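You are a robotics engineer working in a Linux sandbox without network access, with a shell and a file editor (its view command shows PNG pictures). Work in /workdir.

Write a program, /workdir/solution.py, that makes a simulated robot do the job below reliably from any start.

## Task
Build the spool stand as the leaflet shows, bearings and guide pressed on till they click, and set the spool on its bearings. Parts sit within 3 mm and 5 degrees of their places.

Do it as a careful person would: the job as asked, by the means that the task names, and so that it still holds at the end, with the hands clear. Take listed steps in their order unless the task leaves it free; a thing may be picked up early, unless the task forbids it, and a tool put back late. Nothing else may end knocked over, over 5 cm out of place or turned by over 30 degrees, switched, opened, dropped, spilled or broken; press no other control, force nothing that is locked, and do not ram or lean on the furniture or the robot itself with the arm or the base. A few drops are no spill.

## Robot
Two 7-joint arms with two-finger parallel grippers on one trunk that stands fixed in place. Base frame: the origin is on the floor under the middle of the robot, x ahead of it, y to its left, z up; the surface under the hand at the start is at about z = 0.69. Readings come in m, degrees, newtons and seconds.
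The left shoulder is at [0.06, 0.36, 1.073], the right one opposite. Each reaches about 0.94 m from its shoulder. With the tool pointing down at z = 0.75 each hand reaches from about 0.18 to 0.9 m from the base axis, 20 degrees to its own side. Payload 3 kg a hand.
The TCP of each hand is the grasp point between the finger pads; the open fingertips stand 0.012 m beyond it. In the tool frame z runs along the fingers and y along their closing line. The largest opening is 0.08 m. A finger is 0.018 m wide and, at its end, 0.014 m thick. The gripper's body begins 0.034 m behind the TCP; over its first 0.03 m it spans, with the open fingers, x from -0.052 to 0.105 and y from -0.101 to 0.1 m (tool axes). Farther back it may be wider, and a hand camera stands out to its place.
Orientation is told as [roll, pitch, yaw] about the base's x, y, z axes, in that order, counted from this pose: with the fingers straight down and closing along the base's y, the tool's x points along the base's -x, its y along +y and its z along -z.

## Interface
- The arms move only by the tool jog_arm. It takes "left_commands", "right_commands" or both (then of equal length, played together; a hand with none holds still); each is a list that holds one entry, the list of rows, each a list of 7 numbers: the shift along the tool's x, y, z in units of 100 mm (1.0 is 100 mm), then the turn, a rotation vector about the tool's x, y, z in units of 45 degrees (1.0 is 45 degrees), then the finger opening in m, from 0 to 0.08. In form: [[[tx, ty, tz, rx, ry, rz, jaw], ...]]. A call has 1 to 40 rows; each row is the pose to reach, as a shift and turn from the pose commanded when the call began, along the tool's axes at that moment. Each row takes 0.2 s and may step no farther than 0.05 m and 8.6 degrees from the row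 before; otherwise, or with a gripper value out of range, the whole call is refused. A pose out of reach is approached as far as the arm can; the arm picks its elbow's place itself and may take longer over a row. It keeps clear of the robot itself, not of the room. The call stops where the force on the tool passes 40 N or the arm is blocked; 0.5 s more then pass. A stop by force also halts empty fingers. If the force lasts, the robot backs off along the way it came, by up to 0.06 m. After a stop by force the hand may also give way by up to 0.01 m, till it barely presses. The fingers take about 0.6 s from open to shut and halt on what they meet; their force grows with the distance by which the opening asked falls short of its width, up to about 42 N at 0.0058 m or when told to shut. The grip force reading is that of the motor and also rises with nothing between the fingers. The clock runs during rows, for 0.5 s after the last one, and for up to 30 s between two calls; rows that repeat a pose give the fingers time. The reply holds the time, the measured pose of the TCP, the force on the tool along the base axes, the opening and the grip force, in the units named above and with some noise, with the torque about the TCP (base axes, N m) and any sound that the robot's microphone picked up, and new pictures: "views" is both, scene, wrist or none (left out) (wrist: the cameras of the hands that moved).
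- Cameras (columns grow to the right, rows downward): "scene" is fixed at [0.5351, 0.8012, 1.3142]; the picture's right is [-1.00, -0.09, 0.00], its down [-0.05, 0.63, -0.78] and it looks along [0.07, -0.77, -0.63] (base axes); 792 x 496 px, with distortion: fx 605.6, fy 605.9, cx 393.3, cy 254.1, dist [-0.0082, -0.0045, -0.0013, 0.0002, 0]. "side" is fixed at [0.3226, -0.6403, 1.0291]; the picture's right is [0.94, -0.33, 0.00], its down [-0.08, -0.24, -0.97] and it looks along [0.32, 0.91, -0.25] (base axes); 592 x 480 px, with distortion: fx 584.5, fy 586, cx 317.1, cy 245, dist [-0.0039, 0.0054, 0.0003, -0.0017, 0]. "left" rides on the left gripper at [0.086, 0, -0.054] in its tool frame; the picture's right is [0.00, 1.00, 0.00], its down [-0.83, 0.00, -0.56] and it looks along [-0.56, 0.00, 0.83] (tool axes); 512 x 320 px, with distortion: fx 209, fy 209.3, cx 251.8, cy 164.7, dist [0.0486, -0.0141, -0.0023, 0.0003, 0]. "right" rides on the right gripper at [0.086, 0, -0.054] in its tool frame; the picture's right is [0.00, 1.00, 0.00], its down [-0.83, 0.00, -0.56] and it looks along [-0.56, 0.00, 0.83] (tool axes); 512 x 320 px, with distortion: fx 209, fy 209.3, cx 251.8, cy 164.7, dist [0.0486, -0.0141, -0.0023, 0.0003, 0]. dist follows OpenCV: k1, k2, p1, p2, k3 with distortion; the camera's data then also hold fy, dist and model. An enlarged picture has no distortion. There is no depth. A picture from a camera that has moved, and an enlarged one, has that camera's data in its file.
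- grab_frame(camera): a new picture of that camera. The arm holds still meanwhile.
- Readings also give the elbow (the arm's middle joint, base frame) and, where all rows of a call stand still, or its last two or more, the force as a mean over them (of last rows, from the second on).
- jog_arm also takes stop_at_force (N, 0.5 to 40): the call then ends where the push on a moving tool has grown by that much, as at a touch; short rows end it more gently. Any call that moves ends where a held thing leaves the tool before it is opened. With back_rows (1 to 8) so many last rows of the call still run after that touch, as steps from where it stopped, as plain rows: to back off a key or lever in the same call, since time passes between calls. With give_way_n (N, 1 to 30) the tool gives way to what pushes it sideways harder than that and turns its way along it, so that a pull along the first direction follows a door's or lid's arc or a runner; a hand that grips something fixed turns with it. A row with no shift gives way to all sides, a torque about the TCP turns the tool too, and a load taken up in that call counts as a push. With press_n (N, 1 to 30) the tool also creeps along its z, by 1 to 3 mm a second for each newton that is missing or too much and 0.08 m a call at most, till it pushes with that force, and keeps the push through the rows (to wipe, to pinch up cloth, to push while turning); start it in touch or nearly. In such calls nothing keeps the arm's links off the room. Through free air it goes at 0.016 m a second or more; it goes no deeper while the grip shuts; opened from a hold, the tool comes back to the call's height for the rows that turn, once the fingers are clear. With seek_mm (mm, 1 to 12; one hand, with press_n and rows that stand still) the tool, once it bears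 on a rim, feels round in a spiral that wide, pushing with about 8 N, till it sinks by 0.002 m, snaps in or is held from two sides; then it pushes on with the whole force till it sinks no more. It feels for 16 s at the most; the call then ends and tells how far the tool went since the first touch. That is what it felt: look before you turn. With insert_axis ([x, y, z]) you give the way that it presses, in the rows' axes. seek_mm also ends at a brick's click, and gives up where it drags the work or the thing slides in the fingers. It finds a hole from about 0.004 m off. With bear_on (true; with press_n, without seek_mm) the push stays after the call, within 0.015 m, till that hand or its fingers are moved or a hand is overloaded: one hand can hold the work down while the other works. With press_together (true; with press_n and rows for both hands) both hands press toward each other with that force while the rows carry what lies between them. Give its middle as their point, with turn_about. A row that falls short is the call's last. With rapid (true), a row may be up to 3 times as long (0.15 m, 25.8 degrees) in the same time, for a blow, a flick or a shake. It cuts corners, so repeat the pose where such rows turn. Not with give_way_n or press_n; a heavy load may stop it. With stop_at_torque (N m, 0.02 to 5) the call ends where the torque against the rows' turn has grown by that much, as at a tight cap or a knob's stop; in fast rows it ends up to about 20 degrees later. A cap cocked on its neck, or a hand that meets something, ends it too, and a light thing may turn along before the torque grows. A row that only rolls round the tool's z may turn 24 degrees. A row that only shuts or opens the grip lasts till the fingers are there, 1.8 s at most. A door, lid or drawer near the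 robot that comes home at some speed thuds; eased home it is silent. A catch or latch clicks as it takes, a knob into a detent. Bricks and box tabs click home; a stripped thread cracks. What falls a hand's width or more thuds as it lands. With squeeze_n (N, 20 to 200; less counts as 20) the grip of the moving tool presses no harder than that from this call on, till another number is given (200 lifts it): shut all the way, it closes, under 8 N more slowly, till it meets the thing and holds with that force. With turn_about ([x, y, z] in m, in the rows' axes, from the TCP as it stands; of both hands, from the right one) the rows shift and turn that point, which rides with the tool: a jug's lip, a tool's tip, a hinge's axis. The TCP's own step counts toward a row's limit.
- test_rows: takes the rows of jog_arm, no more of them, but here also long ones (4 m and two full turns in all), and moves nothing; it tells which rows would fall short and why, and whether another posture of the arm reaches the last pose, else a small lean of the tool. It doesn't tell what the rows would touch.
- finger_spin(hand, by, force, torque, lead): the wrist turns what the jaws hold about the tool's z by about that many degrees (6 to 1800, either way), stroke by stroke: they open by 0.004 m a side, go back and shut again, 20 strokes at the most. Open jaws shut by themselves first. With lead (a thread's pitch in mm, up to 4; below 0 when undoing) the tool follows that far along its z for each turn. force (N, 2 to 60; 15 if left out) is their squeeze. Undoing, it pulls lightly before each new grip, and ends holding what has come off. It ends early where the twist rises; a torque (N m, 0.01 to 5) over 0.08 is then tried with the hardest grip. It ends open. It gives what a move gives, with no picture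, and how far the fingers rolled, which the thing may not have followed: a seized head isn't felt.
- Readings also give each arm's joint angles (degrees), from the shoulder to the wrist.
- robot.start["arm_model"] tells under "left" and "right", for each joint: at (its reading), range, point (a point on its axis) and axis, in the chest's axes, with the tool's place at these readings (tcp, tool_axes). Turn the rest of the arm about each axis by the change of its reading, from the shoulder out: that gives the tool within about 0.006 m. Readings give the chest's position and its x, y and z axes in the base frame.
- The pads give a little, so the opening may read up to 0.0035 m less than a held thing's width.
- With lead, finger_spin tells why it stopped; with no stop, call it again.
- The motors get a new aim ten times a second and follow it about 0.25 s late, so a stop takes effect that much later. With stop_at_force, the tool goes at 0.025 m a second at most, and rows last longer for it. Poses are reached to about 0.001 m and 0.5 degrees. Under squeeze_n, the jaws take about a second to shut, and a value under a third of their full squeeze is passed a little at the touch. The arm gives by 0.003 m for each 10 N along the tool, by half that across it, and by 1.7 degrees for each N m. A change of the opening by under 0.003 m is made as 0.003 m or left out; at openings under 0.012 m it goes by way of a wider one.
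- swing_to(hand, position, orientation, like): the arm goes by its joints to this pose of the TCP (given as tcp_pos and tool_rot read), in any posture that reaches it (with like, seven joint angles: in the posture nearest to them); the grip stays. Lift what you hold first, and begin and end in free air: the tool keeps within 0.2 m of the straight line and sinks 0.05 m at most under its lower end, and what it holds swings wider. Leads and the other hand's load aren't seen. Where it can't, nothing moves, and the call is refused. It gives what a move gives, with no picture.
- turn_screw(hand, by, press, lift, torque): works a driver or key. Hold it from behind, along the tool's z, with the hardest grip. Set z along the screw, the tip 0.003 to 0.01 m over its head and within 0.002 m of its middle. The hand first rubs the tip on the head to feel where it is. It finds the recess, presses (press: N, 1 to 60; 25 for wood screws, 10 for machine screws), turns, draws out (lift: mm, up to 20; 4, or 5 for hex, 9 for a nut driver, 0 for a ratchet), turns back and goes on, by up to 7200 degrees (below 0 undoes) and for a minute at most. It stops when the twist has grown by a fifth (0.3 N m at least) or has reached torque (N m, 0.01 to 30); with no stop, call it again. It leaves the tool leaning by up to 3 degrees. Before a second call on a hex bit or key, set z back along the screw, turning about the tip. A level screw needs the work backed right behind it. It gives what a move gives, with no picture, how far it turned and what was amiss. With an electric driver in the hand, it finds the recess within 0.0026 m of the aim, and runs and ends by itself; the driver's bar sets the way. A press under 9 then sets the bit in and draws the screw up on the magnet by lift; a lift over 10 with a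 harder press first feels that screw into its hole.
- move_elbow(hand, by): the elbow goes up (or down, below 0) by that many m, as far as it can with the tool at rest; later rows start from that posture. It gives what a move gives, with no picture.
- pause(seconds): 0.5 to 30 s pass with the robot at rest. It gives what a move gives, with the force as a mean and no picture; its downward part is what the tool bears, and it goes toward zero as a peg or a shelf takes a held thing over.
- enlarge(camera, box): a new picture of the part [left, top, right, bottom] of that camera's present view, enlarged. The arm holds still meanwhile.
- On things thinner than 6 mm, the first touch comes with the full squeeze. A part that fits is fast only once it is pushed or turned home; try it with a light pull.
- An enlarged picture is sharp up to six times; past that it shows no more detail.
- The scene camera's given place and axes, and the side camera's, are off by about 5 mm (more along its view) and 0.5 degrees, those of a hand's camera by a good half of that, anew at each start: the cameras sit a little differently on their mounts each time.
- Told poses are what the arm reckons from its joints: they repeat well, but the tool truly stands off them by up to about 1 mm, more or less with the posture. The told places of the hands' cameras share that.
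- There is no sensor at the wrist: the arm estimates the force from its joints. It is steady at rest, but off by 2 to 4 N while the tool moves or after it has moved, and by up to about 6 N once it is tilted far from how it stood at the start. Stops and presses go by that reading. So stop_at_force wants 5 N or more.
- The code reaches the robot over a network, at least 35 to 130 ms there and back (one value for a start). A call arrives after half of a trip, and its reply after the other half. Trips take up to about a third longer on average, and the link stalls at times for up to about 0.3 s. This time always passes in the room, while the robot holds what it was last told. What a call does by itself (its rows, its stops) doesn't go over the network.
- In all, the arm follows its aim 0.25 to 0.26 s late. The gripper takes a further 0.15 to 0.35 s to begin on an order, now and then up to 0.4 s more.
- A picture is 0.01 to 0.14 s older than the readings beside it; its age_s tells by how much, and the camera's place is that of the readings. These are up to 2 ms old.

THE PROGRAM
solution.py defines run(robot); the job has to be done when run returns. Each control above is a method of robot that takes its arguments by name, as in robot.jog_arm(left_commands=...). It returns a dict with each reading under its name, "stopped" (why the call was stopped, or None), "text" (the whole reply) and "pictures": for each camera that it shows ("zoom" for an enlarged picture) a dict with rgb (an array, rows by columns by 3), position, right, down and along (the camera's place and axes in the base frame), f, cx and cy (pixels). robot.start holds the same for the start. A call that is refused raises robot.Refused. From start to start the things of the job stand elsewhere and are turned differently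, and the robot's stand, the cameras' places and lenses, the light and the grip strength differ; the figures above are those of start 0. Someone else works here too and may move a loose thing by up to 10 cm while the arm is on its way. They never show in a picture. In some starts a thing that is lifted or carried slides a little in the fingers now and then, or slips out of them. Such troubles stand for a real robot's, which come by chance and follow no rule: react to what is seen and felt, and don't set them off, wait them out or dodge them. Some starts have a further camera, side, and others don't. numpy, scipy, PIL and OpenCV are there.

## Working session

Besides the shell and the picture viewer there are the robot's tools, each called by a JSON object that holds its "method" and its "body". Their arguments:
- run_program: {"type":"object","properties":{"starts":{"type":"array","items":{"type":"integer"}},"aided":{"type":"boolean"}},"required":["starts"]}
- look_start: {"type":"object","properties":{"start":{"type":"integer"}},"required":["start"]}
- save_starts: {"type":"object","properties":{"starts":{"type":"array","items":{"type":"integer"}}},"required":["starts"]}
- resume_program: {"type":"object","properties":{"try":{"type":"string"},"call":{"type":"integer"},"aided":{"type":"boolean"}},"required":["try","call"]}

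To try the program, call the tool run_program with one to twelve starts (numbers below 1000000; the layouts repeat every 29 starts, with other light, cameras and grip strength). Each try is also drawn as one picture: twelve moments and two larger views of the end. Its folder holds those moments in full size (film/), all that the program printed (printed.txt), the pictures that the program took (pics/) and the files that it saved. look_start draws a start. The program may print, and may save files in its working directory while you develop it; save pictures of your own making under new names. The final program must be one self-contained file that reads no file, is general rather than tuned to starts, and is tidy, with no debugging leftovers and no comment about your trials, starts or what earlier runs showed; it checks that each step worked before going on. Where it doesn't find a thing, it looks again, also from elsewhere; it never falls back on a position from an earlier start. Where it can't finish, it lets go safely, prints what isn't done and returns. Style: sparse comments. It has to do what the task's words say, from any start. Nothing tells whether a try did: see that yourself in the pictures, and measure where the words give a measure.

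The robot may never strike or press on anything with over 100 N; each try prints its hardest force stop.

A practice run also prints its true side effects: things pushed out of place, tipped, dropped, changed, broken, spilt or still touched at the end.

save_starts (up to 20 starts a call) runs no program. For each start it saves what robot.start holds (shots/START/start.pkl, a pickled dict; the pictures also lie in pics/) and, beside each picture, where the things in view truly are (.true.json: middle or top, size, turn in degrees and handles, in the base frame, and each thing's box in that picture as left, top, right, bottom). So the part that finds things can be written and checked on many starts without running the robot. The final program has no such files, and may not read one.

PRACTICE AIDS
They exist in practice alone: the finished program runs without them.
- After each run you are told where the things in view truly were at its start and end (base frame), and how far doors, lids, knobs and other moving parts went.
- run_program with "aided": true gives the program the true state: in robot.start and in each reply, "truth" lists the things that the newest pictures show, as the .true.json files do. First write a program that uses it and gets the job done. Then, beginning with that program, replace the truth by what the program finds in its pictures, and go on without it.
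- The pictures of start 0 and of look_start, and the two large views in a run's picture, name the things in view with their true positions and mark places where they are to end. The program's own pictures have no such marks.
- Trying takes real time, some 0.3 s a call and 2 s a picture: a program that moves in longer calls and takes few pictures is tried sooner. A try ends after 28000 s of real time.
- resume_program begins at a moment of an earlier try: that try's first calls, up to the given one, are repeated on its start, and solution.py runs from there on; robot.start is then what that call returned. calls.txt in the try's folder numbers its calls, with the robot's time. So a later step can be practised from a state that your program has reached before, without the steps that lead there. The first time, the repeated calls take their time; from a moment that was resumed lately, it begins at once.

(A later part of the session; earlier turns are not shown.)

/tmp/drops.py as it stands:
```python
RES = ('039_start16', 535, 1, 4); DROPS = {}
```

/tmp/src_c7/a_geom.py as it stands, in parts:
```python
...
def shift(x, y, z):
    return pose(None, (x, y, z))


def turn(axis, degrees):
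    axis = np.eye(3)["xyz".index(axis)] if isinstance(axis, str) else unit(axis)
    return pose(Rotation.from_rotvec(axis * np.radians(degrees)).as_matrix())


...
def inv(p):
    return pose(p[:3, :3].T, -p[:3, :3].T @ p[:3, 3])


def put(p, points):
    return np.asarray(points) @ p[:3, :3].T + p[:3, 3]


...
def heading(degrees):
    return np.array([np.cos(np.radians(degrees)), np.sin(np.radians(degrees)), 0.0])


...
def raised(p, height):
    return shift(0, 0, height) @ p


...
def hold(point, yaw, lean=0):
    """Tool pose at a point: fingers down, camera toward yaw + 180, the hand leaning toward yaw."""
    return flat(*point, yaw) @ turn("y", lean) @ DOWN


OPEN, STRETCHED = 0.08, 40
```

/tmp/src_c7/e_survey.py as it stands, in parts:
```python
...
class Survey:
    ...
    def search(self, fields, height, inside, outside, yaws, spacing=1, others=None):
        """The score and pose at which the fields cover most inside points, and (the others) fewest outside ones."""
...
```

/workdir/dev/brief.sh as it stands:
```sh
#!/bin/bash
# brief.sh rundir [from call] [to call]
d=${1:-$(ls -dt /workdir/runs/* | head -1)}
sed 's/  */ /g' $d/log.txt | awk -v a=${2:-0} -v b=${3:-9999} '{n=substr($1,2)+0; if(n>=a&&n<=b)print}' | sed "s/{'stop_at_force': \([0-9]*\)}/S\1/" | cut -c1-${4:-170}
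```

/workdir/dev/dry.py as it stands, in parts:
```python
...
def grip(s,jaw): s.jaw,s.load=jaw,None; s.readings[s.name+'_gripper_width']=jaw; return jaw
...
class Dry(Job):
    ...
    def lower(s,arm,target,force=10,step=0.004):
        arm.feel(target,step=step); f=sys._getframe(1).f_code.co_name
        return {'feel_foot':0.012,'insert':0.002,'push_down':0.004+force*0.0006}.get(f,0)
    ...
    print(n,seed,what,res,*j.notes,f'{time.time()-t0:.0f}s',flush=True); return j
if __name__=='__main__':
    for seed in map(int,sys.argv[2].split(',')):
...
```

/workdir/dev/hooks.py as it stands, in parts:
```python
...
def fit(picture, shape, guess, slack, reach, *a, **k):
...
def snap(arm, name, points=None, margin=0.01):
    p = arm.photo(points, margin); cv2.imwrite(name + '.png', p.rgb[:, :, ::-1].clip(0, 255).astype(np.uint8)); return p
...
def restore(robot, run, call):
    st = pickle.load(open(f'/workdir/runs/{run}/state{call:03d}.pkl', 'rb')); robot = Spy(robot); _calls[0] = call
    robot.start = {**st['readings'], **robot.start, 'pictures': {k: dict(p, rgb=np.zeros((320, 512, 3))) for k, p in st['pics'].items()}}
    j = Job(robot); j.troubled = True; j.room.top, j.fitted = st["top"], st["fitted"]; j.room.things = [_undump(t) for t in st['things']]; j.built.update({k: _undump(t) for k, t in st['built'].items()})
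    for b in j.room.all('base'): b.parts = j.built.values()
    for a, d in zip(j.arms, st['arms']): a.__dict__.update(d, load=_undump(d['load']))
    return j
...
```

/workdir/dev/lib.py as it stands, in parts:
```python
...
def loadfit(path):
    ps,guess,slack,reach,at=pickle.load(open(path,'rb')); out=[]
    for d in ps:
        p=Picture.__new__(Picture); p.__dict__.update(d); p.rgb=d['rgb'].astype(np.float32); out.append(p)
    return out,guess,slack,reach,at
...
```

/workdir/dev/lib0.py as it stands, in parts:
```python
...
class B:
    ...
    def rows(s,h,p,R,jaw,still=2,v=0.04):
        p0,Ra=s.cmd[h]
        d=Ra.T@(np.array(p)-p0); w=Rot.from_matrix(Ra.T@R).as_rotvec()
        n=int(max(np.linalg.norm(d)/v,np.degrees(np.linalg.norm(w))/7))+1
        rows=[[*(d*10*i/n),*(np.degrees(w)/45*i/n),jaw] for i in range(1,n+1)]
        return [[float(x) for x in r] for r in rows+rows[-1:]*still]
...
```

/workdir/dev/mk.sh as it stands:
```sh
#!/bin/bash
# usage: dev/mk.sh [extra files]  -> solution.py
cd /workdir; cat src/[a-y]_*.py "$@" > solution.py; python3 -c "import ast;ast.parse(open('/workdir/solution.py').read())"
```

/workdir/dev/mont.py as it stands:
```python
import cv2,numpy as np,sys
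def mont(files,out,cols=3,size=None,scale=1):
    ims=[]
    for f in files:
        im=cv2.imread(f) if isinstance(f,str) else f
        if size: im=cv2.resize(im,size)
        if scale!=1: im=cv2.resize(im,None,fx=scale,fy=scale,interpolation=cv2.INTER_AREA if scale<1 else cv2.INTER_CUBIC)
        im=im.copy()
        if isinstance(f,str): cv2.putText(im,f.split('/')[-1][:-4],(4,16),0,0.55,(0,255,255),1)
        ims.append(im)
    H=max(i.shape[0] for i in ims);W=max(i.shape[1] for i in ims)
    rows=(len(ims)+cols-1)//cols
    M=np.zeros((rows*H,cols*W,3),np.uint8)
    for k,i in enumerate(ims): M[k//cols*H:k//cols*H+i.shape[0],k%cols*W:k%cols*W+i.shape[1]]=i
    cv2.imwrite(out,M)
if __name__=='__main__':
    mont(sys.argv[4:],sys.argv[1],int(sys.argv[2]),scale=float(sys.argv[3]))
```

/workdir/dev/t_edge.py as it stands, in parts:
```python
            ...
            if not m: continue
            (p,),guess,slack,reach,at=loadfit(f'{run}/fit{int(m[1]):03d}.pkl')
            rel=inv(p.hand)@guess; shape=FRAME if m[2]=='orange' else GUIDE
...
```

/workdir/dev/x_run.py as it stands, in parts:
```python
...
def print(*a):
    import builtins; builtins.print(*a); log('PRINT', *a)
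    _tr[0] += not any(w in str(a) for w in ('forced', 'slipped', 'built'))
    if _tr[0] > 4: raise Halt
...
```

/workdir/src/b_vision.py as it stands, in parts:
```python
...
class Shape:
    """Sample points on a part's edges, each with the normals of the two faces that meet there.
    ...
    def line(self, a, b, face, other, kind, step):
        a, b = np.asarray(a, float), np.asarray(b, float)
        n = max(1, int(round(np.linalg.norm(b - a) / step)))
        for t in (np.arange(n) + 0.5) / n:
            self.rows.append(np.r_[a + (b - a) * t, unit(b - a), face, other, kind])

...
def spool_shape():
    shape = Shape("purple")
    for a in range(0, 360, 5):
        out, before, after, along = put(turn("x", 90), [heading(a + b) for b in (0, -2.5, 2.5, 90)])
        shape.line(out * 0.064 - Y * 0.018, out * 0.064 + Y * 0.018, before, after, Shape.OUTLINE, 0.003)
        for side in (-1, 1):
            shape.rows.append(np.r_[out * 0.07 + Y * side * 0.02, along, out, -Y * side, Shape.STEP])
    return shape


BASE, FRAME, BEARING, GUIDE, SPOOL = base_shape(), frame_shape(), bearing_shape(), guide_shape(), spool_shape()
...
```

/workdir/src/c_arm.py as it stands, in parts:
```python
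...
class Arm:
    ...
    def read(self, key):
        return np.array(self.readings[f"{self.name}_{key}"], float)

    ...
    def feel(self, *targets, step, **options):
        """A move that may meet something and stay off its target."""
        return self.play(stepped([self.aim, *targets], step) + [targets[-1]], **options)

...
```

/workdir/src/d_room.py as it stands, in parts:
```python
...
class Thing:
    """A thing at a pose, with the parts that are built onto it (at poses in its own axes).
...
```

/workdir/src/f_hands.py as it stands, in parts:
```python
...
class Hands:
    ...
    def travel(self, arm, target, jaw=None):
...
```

View /workdir/runs/053_start56/film.png

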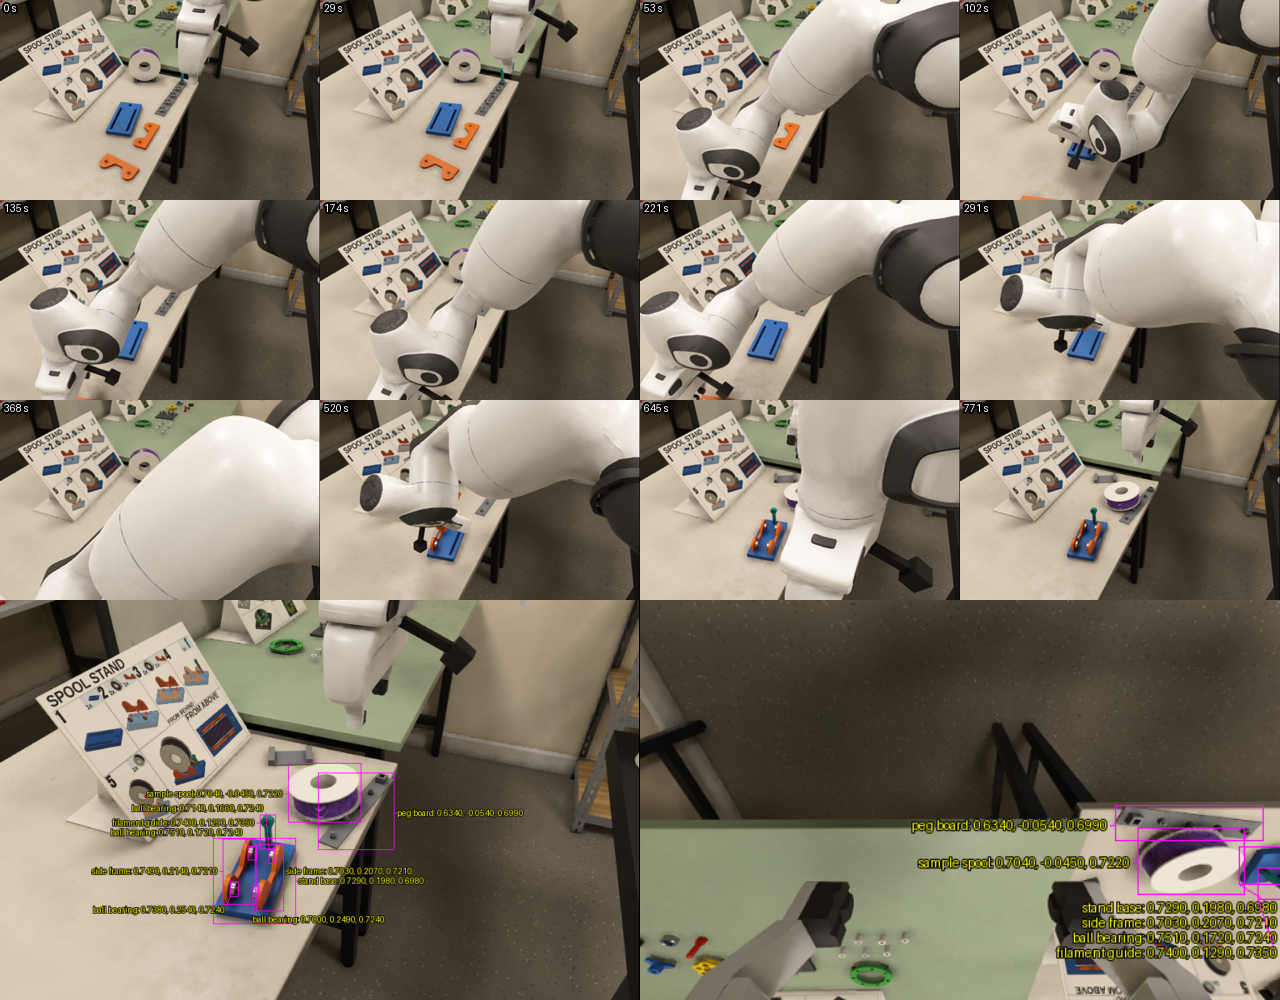

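```bash
cd /workdir; n=$(grep '>> load_spool' runs/053_start56/log.txt | head -1 | tr -d '[' | cut -d']' -f1); dev/brief.sh runs/053_start56 $n $((n+16)) 190; echo; n=$(grep '>> load_spool' runs/053_start50/log.txt | head -1 | tr -d '[' | cut -d']' -f1); dev/brief.sh runs/053_start50 $n 999 170 | grep -v -E 'blue share|jog r|off \[' | grep -E 'purple|>>|<<|PRINT|stopped|S7' | head -70
```

```text
[267] jog l t=615.8 [740.1 130.2 796.1] [ 0.6 24.1 -171.6] F [ 2.8 -0.3 0. ] w 0.0298 q [ 10 97 -112] 
[267] off [ 1. 0.5 -1.4] 0.3
[267] >> load_spool
[267] >> spool_seated
[267] << seated False [395.94 54.48 -27. ] rpy[ 0. 0. 107.15]
[268] jog l t=622.6 [471. 474.8 983.1] [ 2.7 0.3 -11.3] F [ 2.5 -0.1 -2. ] w 0.0298 q [ -7 148 -21] 
[269] jog l t=624.2 [451. 501. 997.2] [-0.2 0. -0.2] F [ 1.8 -1.2 -0.2] w 0.0298 q [ -9 148 -17] 
[269] off [ 1. 1. -2.8] 0.3
[270] jog l t=625.4 [449.7 500.3 999.7] [-0.2 0. 0.3] F [ 1.6 0.7 -0.9] w 0.0298 q [ -9 148 -16] 
[270] >> pick right spool 0.08 
[271] jog r t=626.5 [ 420.1 -479.6 1020.9] [-0.2 0.1 0. ] F [-1.7 -2. 0.7] w 0.0298 q [-18 152 -10] 
[272] jog r t=634.5 [ 833.6 -174. 864.4] [-0.1 -4.9 25.3] F [-1.3 -2.3 2. ] w 0.08 q [ 3 59 -11] 
[272] off [ 0.3 -0.3 -1.4] 0.2
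[273] jog r t=635.8 [ 833.3 -173.8 865.8] [-0.1 -4.9 25.3] F [-1.7 -2.2 1.3] w 0.08 q [ 3 59 -11] 
[274] fit69 purple share 0.88 [ 839.33 -176.45 766.23] rpy[ 0.1 -0. 25.1] moved [ 1.87 -5.08 0.23] [ 0.1 -0. -0.28]
[275] jog r t=637.1 [ 836.9 -177.6 858. ] [-0.1 -4.9 25.3] F [-1.6 -2.2 0.7] w 0.08 q [ 3 57 -11] 
[275] >> lower right 
[276] jog r t=639.9 [ 836.7 -177.7 820.1] [-0.1 -4.9 25.3] F [-0.8 -1.5 2.1] w 0.08 q [ 3 56 -11] S10 
[276] << lower 0.15
[277] jog r t=641.7 [ 836.7 -177.8 820.1] [ 0. -4.9 25.3] F [-0.3 -1.7 1.7] w 0.0459 q [ 3 56 -11] 
[278] jog r t=643.5 [ 836.8 -177.2 844.7] [ 0. -4.8 25.3] F [-1.3 -2.1 -3.9] w 0.0459 q [ 3 57 -11] 
[279] jog r t=645.4 [ 759.5 -145.4 836.1] [ 11.2 -11.7 44.7] F [-1.2 -1.5 1.3] w 0.005 q [ 16 84 -37] stopped in row 7 (right hand): the held thing left the tool; the commanded pose is now t
[279] !! load_spool the spool slipped out of the right hand
[279] PRINT the spool: the spool slipped out of the right hand
[279] >> recover False
[280] mov l t=646.6 [449.8 499.9 999.8] [-0.2 0. 0.3] F [ 2.1 -1.1 0.4] w 0.0298 q [ -9 148 -16] {'hand': 'left', 'by': 0.2} left hand out of reach, approached as far as the arm can: row 1
[281] jog r t=648.2 [ 759.5 -145.6 836.1] [ 11.2 -11.7 44.7] F [-1.4 -1.4 1.5] w 0.0121 q [ 16 84 -37] 
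[282] jog r t=650.0 [ 759.3 -162.3 893.7] [ 11.2 -11.7 44.7] F [-1.1 -0.7 -0.6] w 0.0121 q [ 17 86 -37] 
[283] mov r t=650.9 [ 759.3 -162.2 893.4] [ 11.2 -11.7 44.7] F [-1.1 -0.8 -0.7] w 0.0121 q [ 17 86 -37] {'hand': 'right', 'by': 0.2} right hand out of reach, approached as far as the arm can

[352] >> load_spool
[352] >> spool_seated
[352] << seated False [306.59 25.51 -27. ] rpy[ 0. 0. 64.56]
[352] >> pick left spool 0.08 
[356] fit116 purple share 1.00 [711.36 -75.08 765.26] rpy[ 0.05 -0.1 -11.89] moved [ 0.84 -0.26 -0.74] [ 0.05 -0.1 0.91]
[357] >> lower left 
[358] << lower 0.1
[360] >> lower_spool
[361] >> see_load left
[362] fit117 purple share 0.34 [737.12 290.14 816.61] rpy[ -0.08 0.58 -77.19] moved [-3.62 0.79 2.69] [ 0.07 0.23 -0.19]
[366] >> lower left 7 0.001
[367] jog l t=831.6 [622.9 210.5 849.5] [ 0. 0. -76.5] F [ 1.5 2.8 -5.7] w 0.046 q [ 8 120 -57] S7 stopped in row 5 (left hand): touch
[367] << lower 12.08
[369] >> see_load left
[370] fit128 purple share 0.28 [737.1 290.84 814.51] rpy[ -0.73 0.41 -77.35] moved [-0.71 -0.22 -1.2 ] [-0.85 0.05 0.27]
[370] PRINT the spool: the spool does not sit as it should in the left hand
[370] >> recover False
[374] >> put_away left
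[374] >> set_down left 
[375] >> lower left 6 0.0015
[376] jog l t=850.1 [729.9 327.3 814.3] [ -0.1 -0.2 -77.6] F [ 0.4 0. -4.7] w 0.046 q [ 6 98 -71] S6 stopped in row 16 (left hand): touch
[376] << lower 14.88
[378] >> look_round
[385] fit129 purple share 0.35 [696.3 328.03 793. ] rpy[ 0. 0. -81.77] moved [-0.29 -3.69 0. ] [0. 0. 4.23]
[385] fit130 purple share 0.43 [692.87 308.77 793. ] rpy[ 0. 0. -77.11] moved [18.68 -8.46 0. ] [0. 0. 8.89]
[385] fit131 purple share 0.62 [720.79 343.13 766. ] rpy[ 0. 0. 101.75] moved [ 2.34 11.4 0. ] [ 0. 0. 15.75]
[385] fit132 purple share 0.82 [717.69 339.54 766. ] rpy[ 0. 0. 104.9] moved [-1.45 14.25 0. ] [ 0. 0. 18.9]
[388] >> load_spool
[388] >> spool_seated
[388] << seated False [-97.79 120.38 -27. ] rpy[ 0. 0. -178.5]
[388] >> pick left spool 0.08 
[390] fit138 purple share 0.19 [716.96 339.83 761.12] rpy[ 7.59 0.05 109.09] moved [ 0.46 0.62 -4.88] [7.59 0.33 4.18]
[390] << near 0.19 0.81 [0.01 2.31]
[390] fit139 purple share 0.81 [726.58 343.39 759.14] rpy[ -0.29 -0.68 102.64] moved [0.02 0.03 0.02] [ 0.02 -0.25 -0.01]
[391] >> lower left 
[392] << lower -0.12
[394] >> lower_spool
[395] >> see_load left
[396] fit140 purple share 0.38 [740.02 289.7 816.34] rpy[ -0.03 -0.73 103.28] moved [ 3.91 -0.99 3.51] [-0.16 -0.53 -0.08]
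[400] >> lower left 7 0.001
[401] jog l t=911.3 [622.5 209.4 848.9] [ -0.3 -0.9 -76.3] F [ 0.2 2. -4.6] w 0.046 q [ 8 120 -58] S7 stopped in row 5 (left hand): touch
[401] << lower 12.38
[403] >> see_load left
[404] fit142 purple share 0.43 [739.08 287.81 818.04] rpy[ 0.9 1.35 102.25] moved [-1.18 1.98 2.14] [ 0.8 1.79 -1.57]
[407] >> lower left 7 0.001
[408] jog l t=931.5 [624.3 210. 857.5] [ 1.2 1.4 -74.3] F [ 1. 2. -1.7] w 0.046 q [ 7 120 -52] S7 stopped in row 5 (left hand): touch
[408] << lower 23.23
[412] >> see_load left
[413] fit144 purple share 0.46 [736.99 287.79 818.24] rpy[ 1.35 1.17 101.59] moved [0.31 0.58 0.19] [ 0.38 -0.06 -0.16]
[417] >> lower left 7 0.001
[418] jog l t=954.3 [622.9 209.6 847. ] [ 0.7 1.4 -75. ] F [ 1. 0.5 -6.1] w 0.046 q [ 8 120 -53] S7 stopped in row 6 (left hand): touch
[418] << lower 12.9
[419] PRINT the spool: the spool does not go between the frames
[419] >> recover False
[423] >> put_away left
[423] >> set_down left 
[425] >> lower left 6 0.0015
[426] jog l t=970.3 [732.1 325.6 813.1] [ 0.7 1.1 -74.8] F [-0.9 -0.2 -4.8] w 0.046 q [ 6 97 -66] S6 stopped in row 14 (left hand): touch
[426] << lower 17.0
[428] >> look_round
[435] fit146 purple share 0.51 [727.94 333.99 766. ] rpy[ 0. 0. -75.44] moved [-2.79 -3.56 0. ] [0. 0. 2.56]
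[435] fit147 purple share 0.56 [723.12 329.98 766. ] rpy[ 0. 0. -71.59] moved [ 0.13 -9.11 0. ] [0. 0. 6.41]
[438] >> load_spool
[438] >> spool_seated
[438] << seated False [-85.4 123.61 -27. ] rpy[0. 0. 3.7]
[438] >> pick left spool 0.08 
[440] fit153 purple share 0.27 [724.54 330.53 761.86] rpy[ -5.69 0.26 -68.66] moved [-0.07 1.53 -4.14] [-5.7 0.12 2.95]
[440] << near 0.27 0.78 [0.01 3.06]
[440] fit154 purple share 0.78 [732.9 333.43 759.18] rpy[ 0.38 1.32 -74.51] moved [-0.02 -0.04 0.02] [-0.02 0.47 -0.01]
[441] >> lower left 
```

```bash
cd /workdir; grep -n 'passed its limit' runs/053_start50/log.txt | cut -c1-200; ls runs/053_start56/pics | tail -8; python3 dev/mont.py /tmp/m.png 3 0.85 runs/053_start50/fit116_0.jpg runs/053_start50/fit117_0.jpg runs/053_start50/fit128_0.jpg runs/053_start50/fit144_0.jpg $(ls runs/053_start56/pics/*zoom*.png | tail -14 | head -5); for r in runs/05[1-3]* runs/04[268]*; do echo $r $(grep -A1 'see_load left' $r/log.txt | grep purple | awk '{print $5}') '|' $(grep -A3 'lower left 7' $r/log.txt | grep '<< lower' | awk '{print $4}'); done
```

```text
407:[254]     jog l t=570.2 [649.9 236.1 725.5] [ -8.2  -5.1 -76.7] F [-0.7 -0.6 -0.9] w 0.0076 q [ 10 107 -69] {'stop_at_force': 25} stopped in row 9 (left hand): the force on the tool passed its lim
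365_zoom.json
365_zoom.png
375_zoom.json
375_zoom.png
376_zoom.json
376_zoom.png
377_zoom.json
377_zoom.png
runs/051_start44 0.77 |
runs/051_start45 0.67 0.71 |
runs/051_start46 0.69 |
runs/051_start47 0.49 |
runs/051_start48 |
runs/051_start49 |
runs/052_start48 |
runs/052_start49 0.66 |
runs/053_start48 0.77 |
runs/053_start50 0.34 0.28 0.38 0.43 0.46 0.60 |
runs/053_start51 0.75 |
runs/053_start52 0.66 |
runs/053_start53 0.57 |
runs/053_start54 0.59 |
runs/053_start55 0.60 |
runs/053_start56 |
runs/042_start19 |
runs/042_start20 0.63 |
runs/042_start21 0.71 |
runs/042_start22 0.76 |
runs/042_start23 0.64 |
runs/042_start24 0.62 |
runs/046_start19 0.63 |
runs/046_start25 0.54 |
runs/046_start26 0.80 |
runs/046_start27 0.71 |
runs/046_start28 0.76 |
runs/048_start42 0.52 |
runs/048_start43 0.64 |
```

View /tmp/m.png

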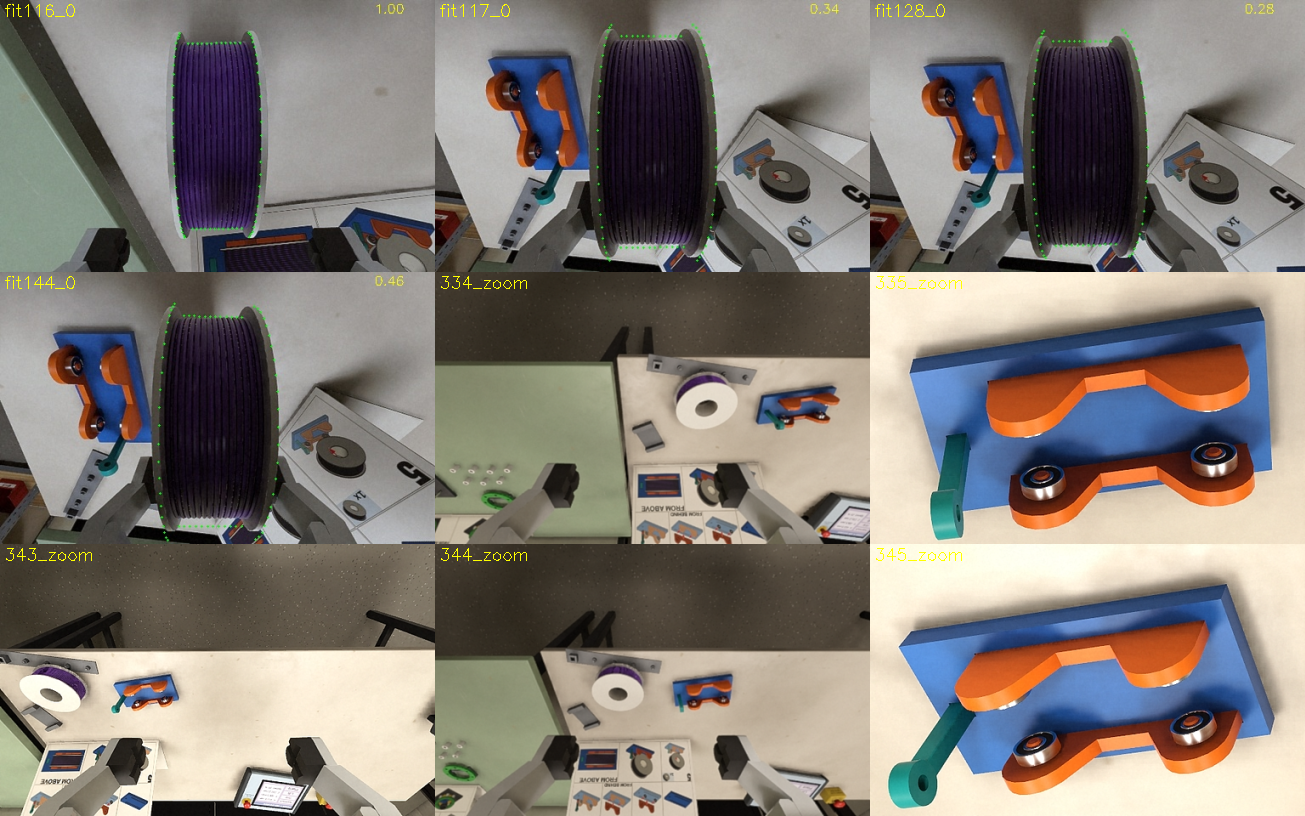

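```bash
cd /workdir; dev/brief.sh runs/053_start50 251 258 170 | grep -v 'blue share'; for r in runs/05[1-3]* runs/04[268]*; do grep -A1 'see_load left' $r/log.txt | grep purple | sed 's/\[[^]]*\] rpy.*moved//' | awk -v r=${r:5} '{printf "%s %s ", r, $0}'; echo $(grep -A4 'lower left *7' $r/log.txt | grep '<< lower' | awk '{print $4}'); done | grep purple | sed 's/  */ /g; s/purple share//g; s/fit[0-9]*//g' | cut -c1-150; python3 - <<'E'
import cv2
im=cv2.imread('/workdir/runs/053_start50/fit117_0.jpg'); import numpy as np
im=(255*(im/255.)**0.6).astype(np.uint8); cv2.imwrite('/tmp/m.png',cv2.resize(im[:,130:400],None,fx=3,fy=3,interpolation=cv2.INTER_CUBIC))
E
```

```text
[251] >> insert 5 
[252] jog l t=563.7 [646.6 237.1 741.3] [-11.8 -5. -76.5] F [ 0. 0.8 -4.2] w 0.0076 q [ 11 105 -70] 
[252] >> lower left 6 0.001
[253] jog l t=567.9 [647.5 237.1 725.2] [-11.8 -5.1 -76.6] F [ 0. 1.7 -2.8] w 0.0076 q [ 11 104 -70] S6 
[253] << lower -0.93
[254] jog l t=570.2 [649.9 236.1 725.5] [ -8.2 -5.1 -76.7] F [-0.7 -0.6 -0.9] w 0.0076 q [ 10 107 -69] S25 stopped in row 9 (left hand): the force on the tool passed its 
[254] off [ 1.3 -1.7 2.2] 0.7
[255] jog l t=578.8 [645. 238.3 720.9] [ 0.8 -0.6 -77.4] F [-1.7 2.1 -0.1] w 0.0076 q [ 3 113 -62] S25 
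[255] off [ 1.2 -1.5 2.8] 1.0
[255] >> lower left 8 0.001
[256] jog l t=579.8 [645. 238.3 720.8] [ 0.8 -0.7 -77.4] F [-1.4 2. -0.2] w 0.0076 q [ 3 113 -62] S8 
[256] off [ 1.6 -0.9 2.8] 1.0
[256] << lower 2.75
[256] << insert 5.25
[257] jog l t=580.7 [644.4 237.9 722.4] [ 0.8 -0.2 -77.3] F [-1. 1.4 -2.3] w 0.0076 q [ 3 113 -61] 
[257] off [ 1. -1.3 1.4] 0.7
[258] jog l t=582.5 [644.5 237.9 722.4] [ 0.8 -0.2 -77.3] F [-1.2 1.1 -2.2] w 0.0216 q [ 3 113 -61] 
[258] off [ 1.1 -1.3 1.4] 0.7
051_start44 [367]   0.77 [-0.11 0.22 0.49] [0.33 0.39 0.11] 6.84
051_start45 [354]   0.67 [ 0.52 0.19 -0.26] [ 0.35 -0.2 -0.27] 051_start45 [363]   0.71 [-0.09 -0.07 0.15] [-0.04 -0.09 -0.01] 11.91 7.5
051_start46 [420]   0.69 [-0.08 -0.01 -0.68] [-0.28 2.17 -0.03] 6.69
051_start47 [334]   0.49 [-0.45 0.02 0. ] [ 0.16 -0.04 -0.19] 7.6
052_start49 [578]   0.66 [-0.35 -0.05 0.34] [-0.08 -1.71 -0.31] 6.97
053_start48 [284]   0.77 [ 0.48 -0.01 -0.46] [0.07 1.78 0.23] 7.45
053_start50 [362]   0.34 [-3.62 0.79 2.69] [ 0.07 0.23 -0.19] 053_start50 [370]   0.28 [-0.71 -0.22 -1.2 ] [-0.85 0.05 0.27] 053_start50 [396]   0.38 
053_start51 [333]   0.75 [-1.51 0.95 -3.36] [-0.12 -0.19 -0.29] 6.2
053_start52 [280]   0.66 [-0.32 0.05 -0.45] [0.57 1.72 0.17] 7.07
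053_start53 [434]   0.57 [ 0.26 -0.23 -0.34] [ 0.14 -2. 0.06] 7.06
053_start54 [281]   0.59 [-0.44 0.1 -0.29] [-0.06 0.26 -0.2 ] 6.99
053_start55 [485]   0.60 [ 0.24 0.61 -0.36] [-0.15 0.96 0.25] 7.65
042_start20 [346]   0.63 [-0.23 0.19 0.07] [-0.05 -0.2 0.08] 7.57
042_start21 [306]   0.71 [ 0.49 0.01 -0.3 ] [-0.06 -1.16 -0.1 ] 6.81
042_start22 [326]   0.76 [0.74 0.36 0.82] [-0.25 1.42 0.26] 8.21
042_start23 [272]   0.64 [-0.54 0.23 -1.38] [-0.04 1.41 0.04] 6.23
042_start24 [333]   0.62 [-0.36 -0.77 0.09] [-0.04 0.95 -0.35] 7.5
046_start19 [276]   0.63 [-0.3 -0.22 0.27] [-0.09 -5.1 -0.08] 8.16
046_start25 [466]   0.54 [-0.52 -0.23 0. ] [0.02 0.95 0.03] 7.06
046_start26 [392]   0.80 [-1.9 0.25 1.51] [ 0.59 -0.54 0.14] 6.5
046_start27 [296]   0.71 [-1.1 0.27 -1.12] [ 0.07 -1.23 -0.18] 5.91
046_start28 [249]   0.76 [-0.48 -0.15 -0.03] [-0.03 -3.51 0.11] 7.25
048_start42 [322]   0.52 [ 0.23 0.3 -0.1 ] [-0.34 0.48 0.14] 7.7
048_start43 [474]   0.64 [ 0.61 -0.59 0.87] [-0.14 0.28 -0.06] 7.22
```

View /tmp/m.png

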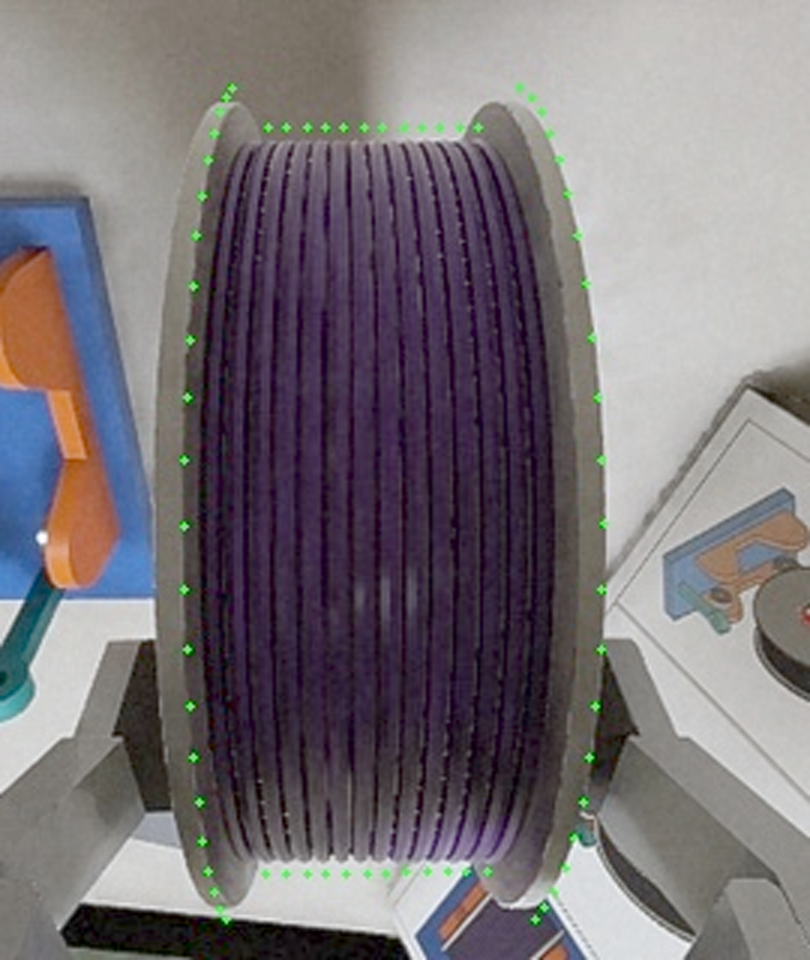

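```bash
cd /workdir/dev; cat > t_sp.py <<'E'
from lib import *
import re
cases=[]
for log in sorted(glob.glob('/workdir/runs/0[3-5]*/log.txt')):
    run=os.path.dirname(log); L=open(log).read().split('\n'); seen=set()
    for i,l in enumerate(L):
        m=re.search(r'fit(\d+) purple',l)
        if m:
            (p,),guess,slack,reach,at=loadfit(f'{run}/fit{int(m[1]):03d}.pkl')
            kind='hand' if 'see_load' in L[i-1] else 'survey' if reach==0.01 else 'rest' if reach>=0.006 else None
            if kind=='hand' and (L[i-1][-8:] in seen and 'start50' not in run): continue
            seen.add(L[i-1][-8:])
            if kind and int(os.path.basename(run)[:3])>=39: cases.append((os.path.basename(run),m[1],kind,p,guess,slack,reach,at))
def shape(palest,outer,inner=Shape.STEP,r=0.064,step=5):
    s = Shape("purple",palest)
    for a in range(0, 360, step):
        out, before, after, along = put(turn("x", 90), [heading(a + b) for b in (0, -step/2, step/2, 90)])
        s.line(out * r - Y * 0.018, out * r + Y * 0.018, before, after, Shape.OUTLINE, 0.003 if outer<2 else 0.002)
        for side in (-1, 1):
            s.rows.append(np.r_[out * 0.07 + Y * side * 0.02, along, out, -Y * side, Shape.STEP])
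    return s
if __name__=='__main__':
  for name,s in (('now',SPOOL),('p.3',shape(.3,0)),('p.2',shape(.2,0)),('p.12',shape(.12,0)),('p.2 dense',shape(.2,2))):
    for kind in ('hand','rest'):
        R=[]
        for run,n,k,p,guess,slack,reach,at in cases:
            if k!=kind: continue
            a,sh=fit(p,s,guess,slack,reach); d=(inv(guess if k=='hand' else at)@a)[:3,3]*1000; R.append((sh,np.linalg.norm(d),run,n))
        sh=np.array([r[0] for r in R]); d=np.array([r[1] for r in R])
        print(name,kind,len(R),'share',np.percentile(sh,[0,10,50]),'moved',np.percentile(d,[50,90,100]),[(r[2][4:],r[3],round(r[0],2),round(r[1],1)) for r in R if r[1]>2.5 or r[0]<0.4][:7])
E
timeout 550 python3 t_sp.py | sed 's/np.float64//g'
```

```text
now hand 40 share [0.33 0.46 0.64] moved [0.68 2.49 5.37] [('start50', '117', 0.34, (4.6)), ('start50', '128', 0.33, (1.3)), ('start50', '140', 0.34, (5.4)), ('start50', '142', 0.44, (2.9)), ('start51', '126', 0.75, (3.7))]
now rest 57 share [0.16 0.81 0.93] moved [0.   0.14 0.97] [('start50', '138', 0.16, (0.9)), ('start50', '153', 0.24, (1.0))]
p.3 hand 40 share [0.39 0.64 0.77] moved [0.71 1.98 3.74] [('start50', '128', 0.39, (3.0)), ('start50', '142', 0.53, (3.4)), ('start51', '126', 0.77, (3.7))]
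p.3 rest 57 share [0.24 0.84 0.96] moved [0.16 0.8  1.43] [('start50', '138', 0.27, (1.4)), ('start50', '153', 0.24, (0.9))]
p.2 hand 40 share [0.41 0.67 0.82] moved [0.7  1.6  3.28] [('start50', '142', 0.6, (3.2)), ('start51', '126', 0.66, (3.3))]
p.2 rest 57 share [0.24 0.85 0.97] moved [0.23 0.75 2.52] [('start50', '138', 0.29, (2.5)), ('start50', '153', 0.24, (0.9))]
p.12 hand 40 share [0.2  0.73 0.84] moved [0.74 1.62 3.11] [('start50', '128', 0.2, (3.0)), ('start50', '142', 0.64, (3.0)), ('start51', '126', 0.57, (3.1))]
p.12 rest 57 share [0.26 0.84 0.97] moved [0.23 0.75 2.89] [('start50', '138', 0.29, (2.9)), ('start50', '153', 0.26, (2.6))]
p.2 dense hand 40 share [0.51 0.66 0.81] moved [0.72 1.59 3.18] [('start50', '128', 0.51, (3.2)), ('start50', '142', 0.52, (3.1)), ('start51', '126', 0.63, (3.0))]
p.2 dense rest 57 share [0.33 0.8  0.96] moved [0.25 0.78 2.78] [('start50', '138', 0.33, (2.8)), ('start50', '153', 0.33, (0.7))]
```

```bash
cd /workdir; sed -i 's/shape = Shape("purple")$/shape = Shape("purple", 0.2)/' src/b_vision.py; cat dev/res.sh; ls runs/053_start56/state* | tail -12 | tr '\n' ' '; ls runs/053_start56/pics | tail -22 | tr '\n' ' '; grep -h -i -A0 -o '{[^{]*spool"[^}]*}' shots/0/pics/*scene.true.json | head -2; python3 -c "
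import json,glob
t=json.load(open(glob.glob('/workdir/shots/0/pics/*scene.true.json')[0])); t=t if isinstance(t,list) else t.get('things',t)
print([x for x in t if 'spool' in x['name']])"; tail -n +279 runs/053_start56/calls.txt | head -16 | cut -c1-100
```

```text
#!/bin/bash
# res.sh run call firststep laststep+1 'DROPS dict'
echo "RES = ('$1', $2, $3, $4); DROPS = ${5:-{\}}" > /tmp/drops.py; /workdir/dev/mk.sh dev/hooks.py /tmp/drops.py dev/x_drop.py dev/x_run.py dev/x_res.py
runs/053_start56/state267.pkl runs/053_start56/state279.pkl runs/053_start56/state284.pkl runs/053_start56/state292.pkl runs/053_start56/state295.pkl runs/053_start56/state301.pkl runs/053_start56/state304.pkl runs/053_start56/state310.pkl runs/053_start56/state313.pkl runs/053_start56/state321.pkl runs/053_start56/state324.pkl runs/053_start56/state331.pkl 344_zoom.json 344_zoom.png 345_zoom.json 345_zoom.png 353_zoom.json 353_zoom.png 354_zoom.json 354_zoom.png 355_zoom.json 355_zoom.png 363_zoom.json 363_zoom.png 364_zoom.json 364_zoom.png 365_zoom.json 365_zoom.png 375_zoom.json 375_zoom.png 376_zoom.json 376_zoom.png 377_zoom.json 377_zoom.png {"name": "sample spool", "centre": [0.668, -0.139, 0.766], "size": [0.14, 0.14, 0.046], "yaw": -11.0, "tilt": 90, "foot_top_z": [0.696, 0.836], "box": [320, 125, 402, 206]}
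[{'name': 'sample spool', 'centre': [0.668, -0.139, 0.766], 'size': [0.14, 0.14, 0.046], 'yaw': -11.0, 'tilt': 90, 'foot_top_z': [0.696, 0.836], 'box': [320, 125, 402, 206]}, {'name': 'spool cradle', 'centre': [0.668, -0.139, 0.698], 'size': [0.1, 0.06, 0.016], 'yaw': -11.0, 'tilt': 0, 'foot_top_z': [0.69, 0.706], 'box': [332, 191, 392, 215]}]
279 645.4 s jog_arm
280 646.6 s move_elbow
281 648.2 s jog_arm
282 650.0 s jog_arm
283 650.9 s move_elbow
284 657.8 s jog_arm
285 658.8 s jog_arm
286 664.8 s jog_arm
287 665.9 s jog_arm
288 671.9 s jog_arm
289 672.0 s enlarge
290 672.1 s enlarge
291 673.2 s enlarge
292 679.8 s jog_arm
293 680.7 s move_elbow
294 681.6 s move_elbow
```

```bash
cd /workdir; cat dev/x_res.py; cat > dev/x_poke.py <<'E'

def run(robot):
    j = restore(robot, '053_start56', 292); arm = j.right; spy = arm.robot
    c = np.array([0.704, -0.045, 0.722]); j.room.things.append(Thing('spool', shift(*c) @ turn('x', 90), True))
    j.travel(arm, hold(c + (0, 0, 0.16), 0), OPEN); snap(arm, 'a'); log([t for t in spy.truth if 'spool' in t['name']])
    j.travel(arm, hold(c + (0, 0.048, 0.07), 0), 0.066); snap(arm, 'b')
    j.travel(arm, hold(c + (0, 0, 0.06), 0), 0)
    log('poke', j.lower(arm, hold(c + (0, 0, 0.0), 0), 8, 0.002)); snap(arm, 'c')
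    arm.feel(hold(c + (0, 0, 0.06), 0), step=0.01)
    j.travel(arm, hold(c + (0, 0.048, 0.06), 0), 0.07)
    log('grasp', j.lower(arm, hold(c + (0, 0.048, 0.006), 0), 8, 0.002)); snap(arm, 'd')
    log('width', arm.grip(0)); snap(arm, 'e'); log([t for t in spy.truth if 'spool' in t['name']])
    arm.feel(raised(arm.aim, 0.08), step=0.01); snap(arm, 'f'); log([t for t in spy.truth if 'spool' in t['name']], arm.width)
    spy.grab_frame(camera='scene')
E
dev/mk.sh dev/hooks.py dev/x_poke.py
```

```text
def run(robot):
    j = restore(robot, RES[0], RES[1])
    steps = [("the first frame", lambda: j.build_side(1)), ("the second frame", lambda: j.build_side(-1)), ("the guide", j.plant_guide), ("the spool", j.load_spool)][RES[2]:RES[3]]
    try:
        while steps and j.attempt(*steps[0]): del steps[0]
        j.withdraw()
    except Halt: pass
```

{"method": "resume_program", "body": {"try": "053_start56", "call": 292, "aided": true}}

```text
start 56: the program ran to its end; ended at 720 s after 19 calls; force stops 0; side effects: sp spool is still touched; picture: runs/054_start56/film.png
truly, at the start (base frame, m): stand base middle [0.79, 0.11, 0.698], turned -79.0 degrees; side frame middle [0.684, 0.156, 0.699], turned -91.0 degrees; side frame middle [0.706, 0.312, 0.699], turned -8.0 degrees; sample spool middle [0.84, -0.177, 0.766], turned 25.0 degrees; ball bearing middle [0.682, 0.016, 0.705], turned -93.0 degrees; ball bearing middle [0.678, -0.037, 0.705], turned -93.0 degrees; ball bearing middle [0.675, -0.09, 0.705], turned -93.0 degrees; ball bearing middle [0.672, -0.143, 0.705], turned -93.0 degrees; filament guide middle [0.669, -0.196, 0.733], turned -93.0 degrees; peg board middle [0.675, -0.09, 0.699], turned -93.0 degrees; spool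 cradle middle [0.84, -0.177, 0.698], turned 25.0 degrees
truly, at the end (base frame, m): stand base middle [0.729, 0.198, 0.698], turned -81.0 degrees; side frame middle [0.703, 0.207, 0.721], turned 99.0 degrees; side frame middle [0.749, 0.214, 0.721], turned -81.0 degrees; sample spool middle [0.704, -0.042, 0.8], turned 30.0 degrees; ball bearing middle [0.738, 0.254, 0.724], turned -74.0 degrees; ball bearing middle [0.751, 0.172, 0.724], turned -74.0 degrees; ball bearing middle [0.714, 0.166, 0.724], turned 99.0 degrees; ball bearing middle [0.7, 0.249, 0.724], turned 99.0 degrees; filament guide middle [0.74, 0.129, 0.735], turned -82.0 degrees; peg board middle [0.632, -0.054, 0.699], turned -98.0 degrees; spool cradle middle [0.839, -0.177, 0.698], turned 25.0 degrees; leaflet middle [1.057, -0.016, 0.823], turned -88.0 degrees
```

```bash
cd /workdir; dev/brief.sh runs/054_start56 0 999 220 | grep -v off; cd runs/054_start56; python3 ../../dev/mont.py /tmp/m.png 3 0.85 a.png b.png c.png d.png e.png f.png
```

```text
[293] jog r t=687.2 [704.3 -45.5 881.9] [ 0. -0.1 0.2] F [-1.7 -1.6 1.7] w 0.08 q [15 84 32] 
[294] [{'name': 'sample spool', 'centre': [0.704, -0.045, 0.722], 'size': [0.14, 0.14, 0.046], 'yaw': 29.0, 'tilt': 7, 'foot_top_z': [0.687, 0.756]}, {'name': 'spool cradle', 'centre': [0.839, -0.177, 0.698], 'size': [0.
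[295] jog r t=688.4 [704.3 -45.5 881.9] [ 0. -0.1 0.2] F [-1.9 -1.5 1.7] w 0.08 q [15 84 32] 
[296] jog r t=691.4 [704.2 2.3 792.1] [0.1 0. 0.2] F [-1.9 -2.6 1. ] w 0.066 q [13 75 36] 
[298] jog r t=692.6 [704.1 2.4 792.2] [0.1 0. 0.2] F [-2. -2.7 1.1] w 0.066 q [13 75 36] 
[299] jog r t=695.2 [704.3 -44.7 782.4] [ 0.1 -0.2 -0.2] F [-2.6 -2.9 1.8] w 0.0 q [14 83 34] 
[299] >> lower right 8 0.002
[300] jog r t=702.2 [704.8 -44.7 724.3] [ 0. -0.2 -0.2] F [-1.8 -2.3 5.9] w 0.0 q [12 79 34] S8 
[300] << lower 2.3
[300] poke 0.0023000000000000798
[302] jog r t=704.5 [703.5 -44.8 782.3] [ 0.1 -0.2 -0.2] F [-1.5 -3.1 0.5] w 0.0 q [13 83 34] 
[303] jog r t=705.5 [703.5 -44.8 782. ] [ 0.1 -0.2 -0.2] F [-1.7 -3. 0.3] w 0.0 q [13 83 34] 
[304] jog r t=708.4 [704. 3. 782.1] [ 0. 0. -0.2] F [-1.9 -2.8 1.9] w 0.0701 q [13 74 37] 
[304] >> lower right 8 0.002
[305] jog r t=714.8 [704. 3.6 728.1] [ 0. 0. -0.3] F [-2.2 -3.1 0.6] w 0.0701 q [12 71 37] S8 
[305] << lower 0.1
[305] grasp 9.999999999998899e-05
[307] jog r t=717.0 [704.1 3.7 728.6] [-0.2 -0.1 0.1] F [-1.8 -3.3 2.2] w 0.0397 q [12 71 36] 
[307] width 0.0397
[308] [{'name': 'sample spool', 'centre': [0.704, -0.041, 0.721], 'size': [0.14, 0.14, 0.046], 'yaw': 30.0, 'tilt': 7, 'foot_top_z': [0.688, 0.755]}, {'name': 'spool cradle', 'centre': [0.839, -0.177, 0.698], 'size': [0.
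[309] jog r t=719.5 [704.1 3.1 807.9] [0.2 0. 0.1] F [-0.2 -2.4 -2.4] w 0.0397 q [13 76 36] 
[310] [{'name': 'sample spool', 'centre': [0.704, -0.042, 0.8], 'size': [0.14, 0.14, 0.046], 'yaw': 30.0, 'tilt': 7, 'foot_top_z': [0.766, 0.834]}, {'name': 'spool cradle', 'centre': [0.839, -0.177, 0.698], 'size': [0.1,
```

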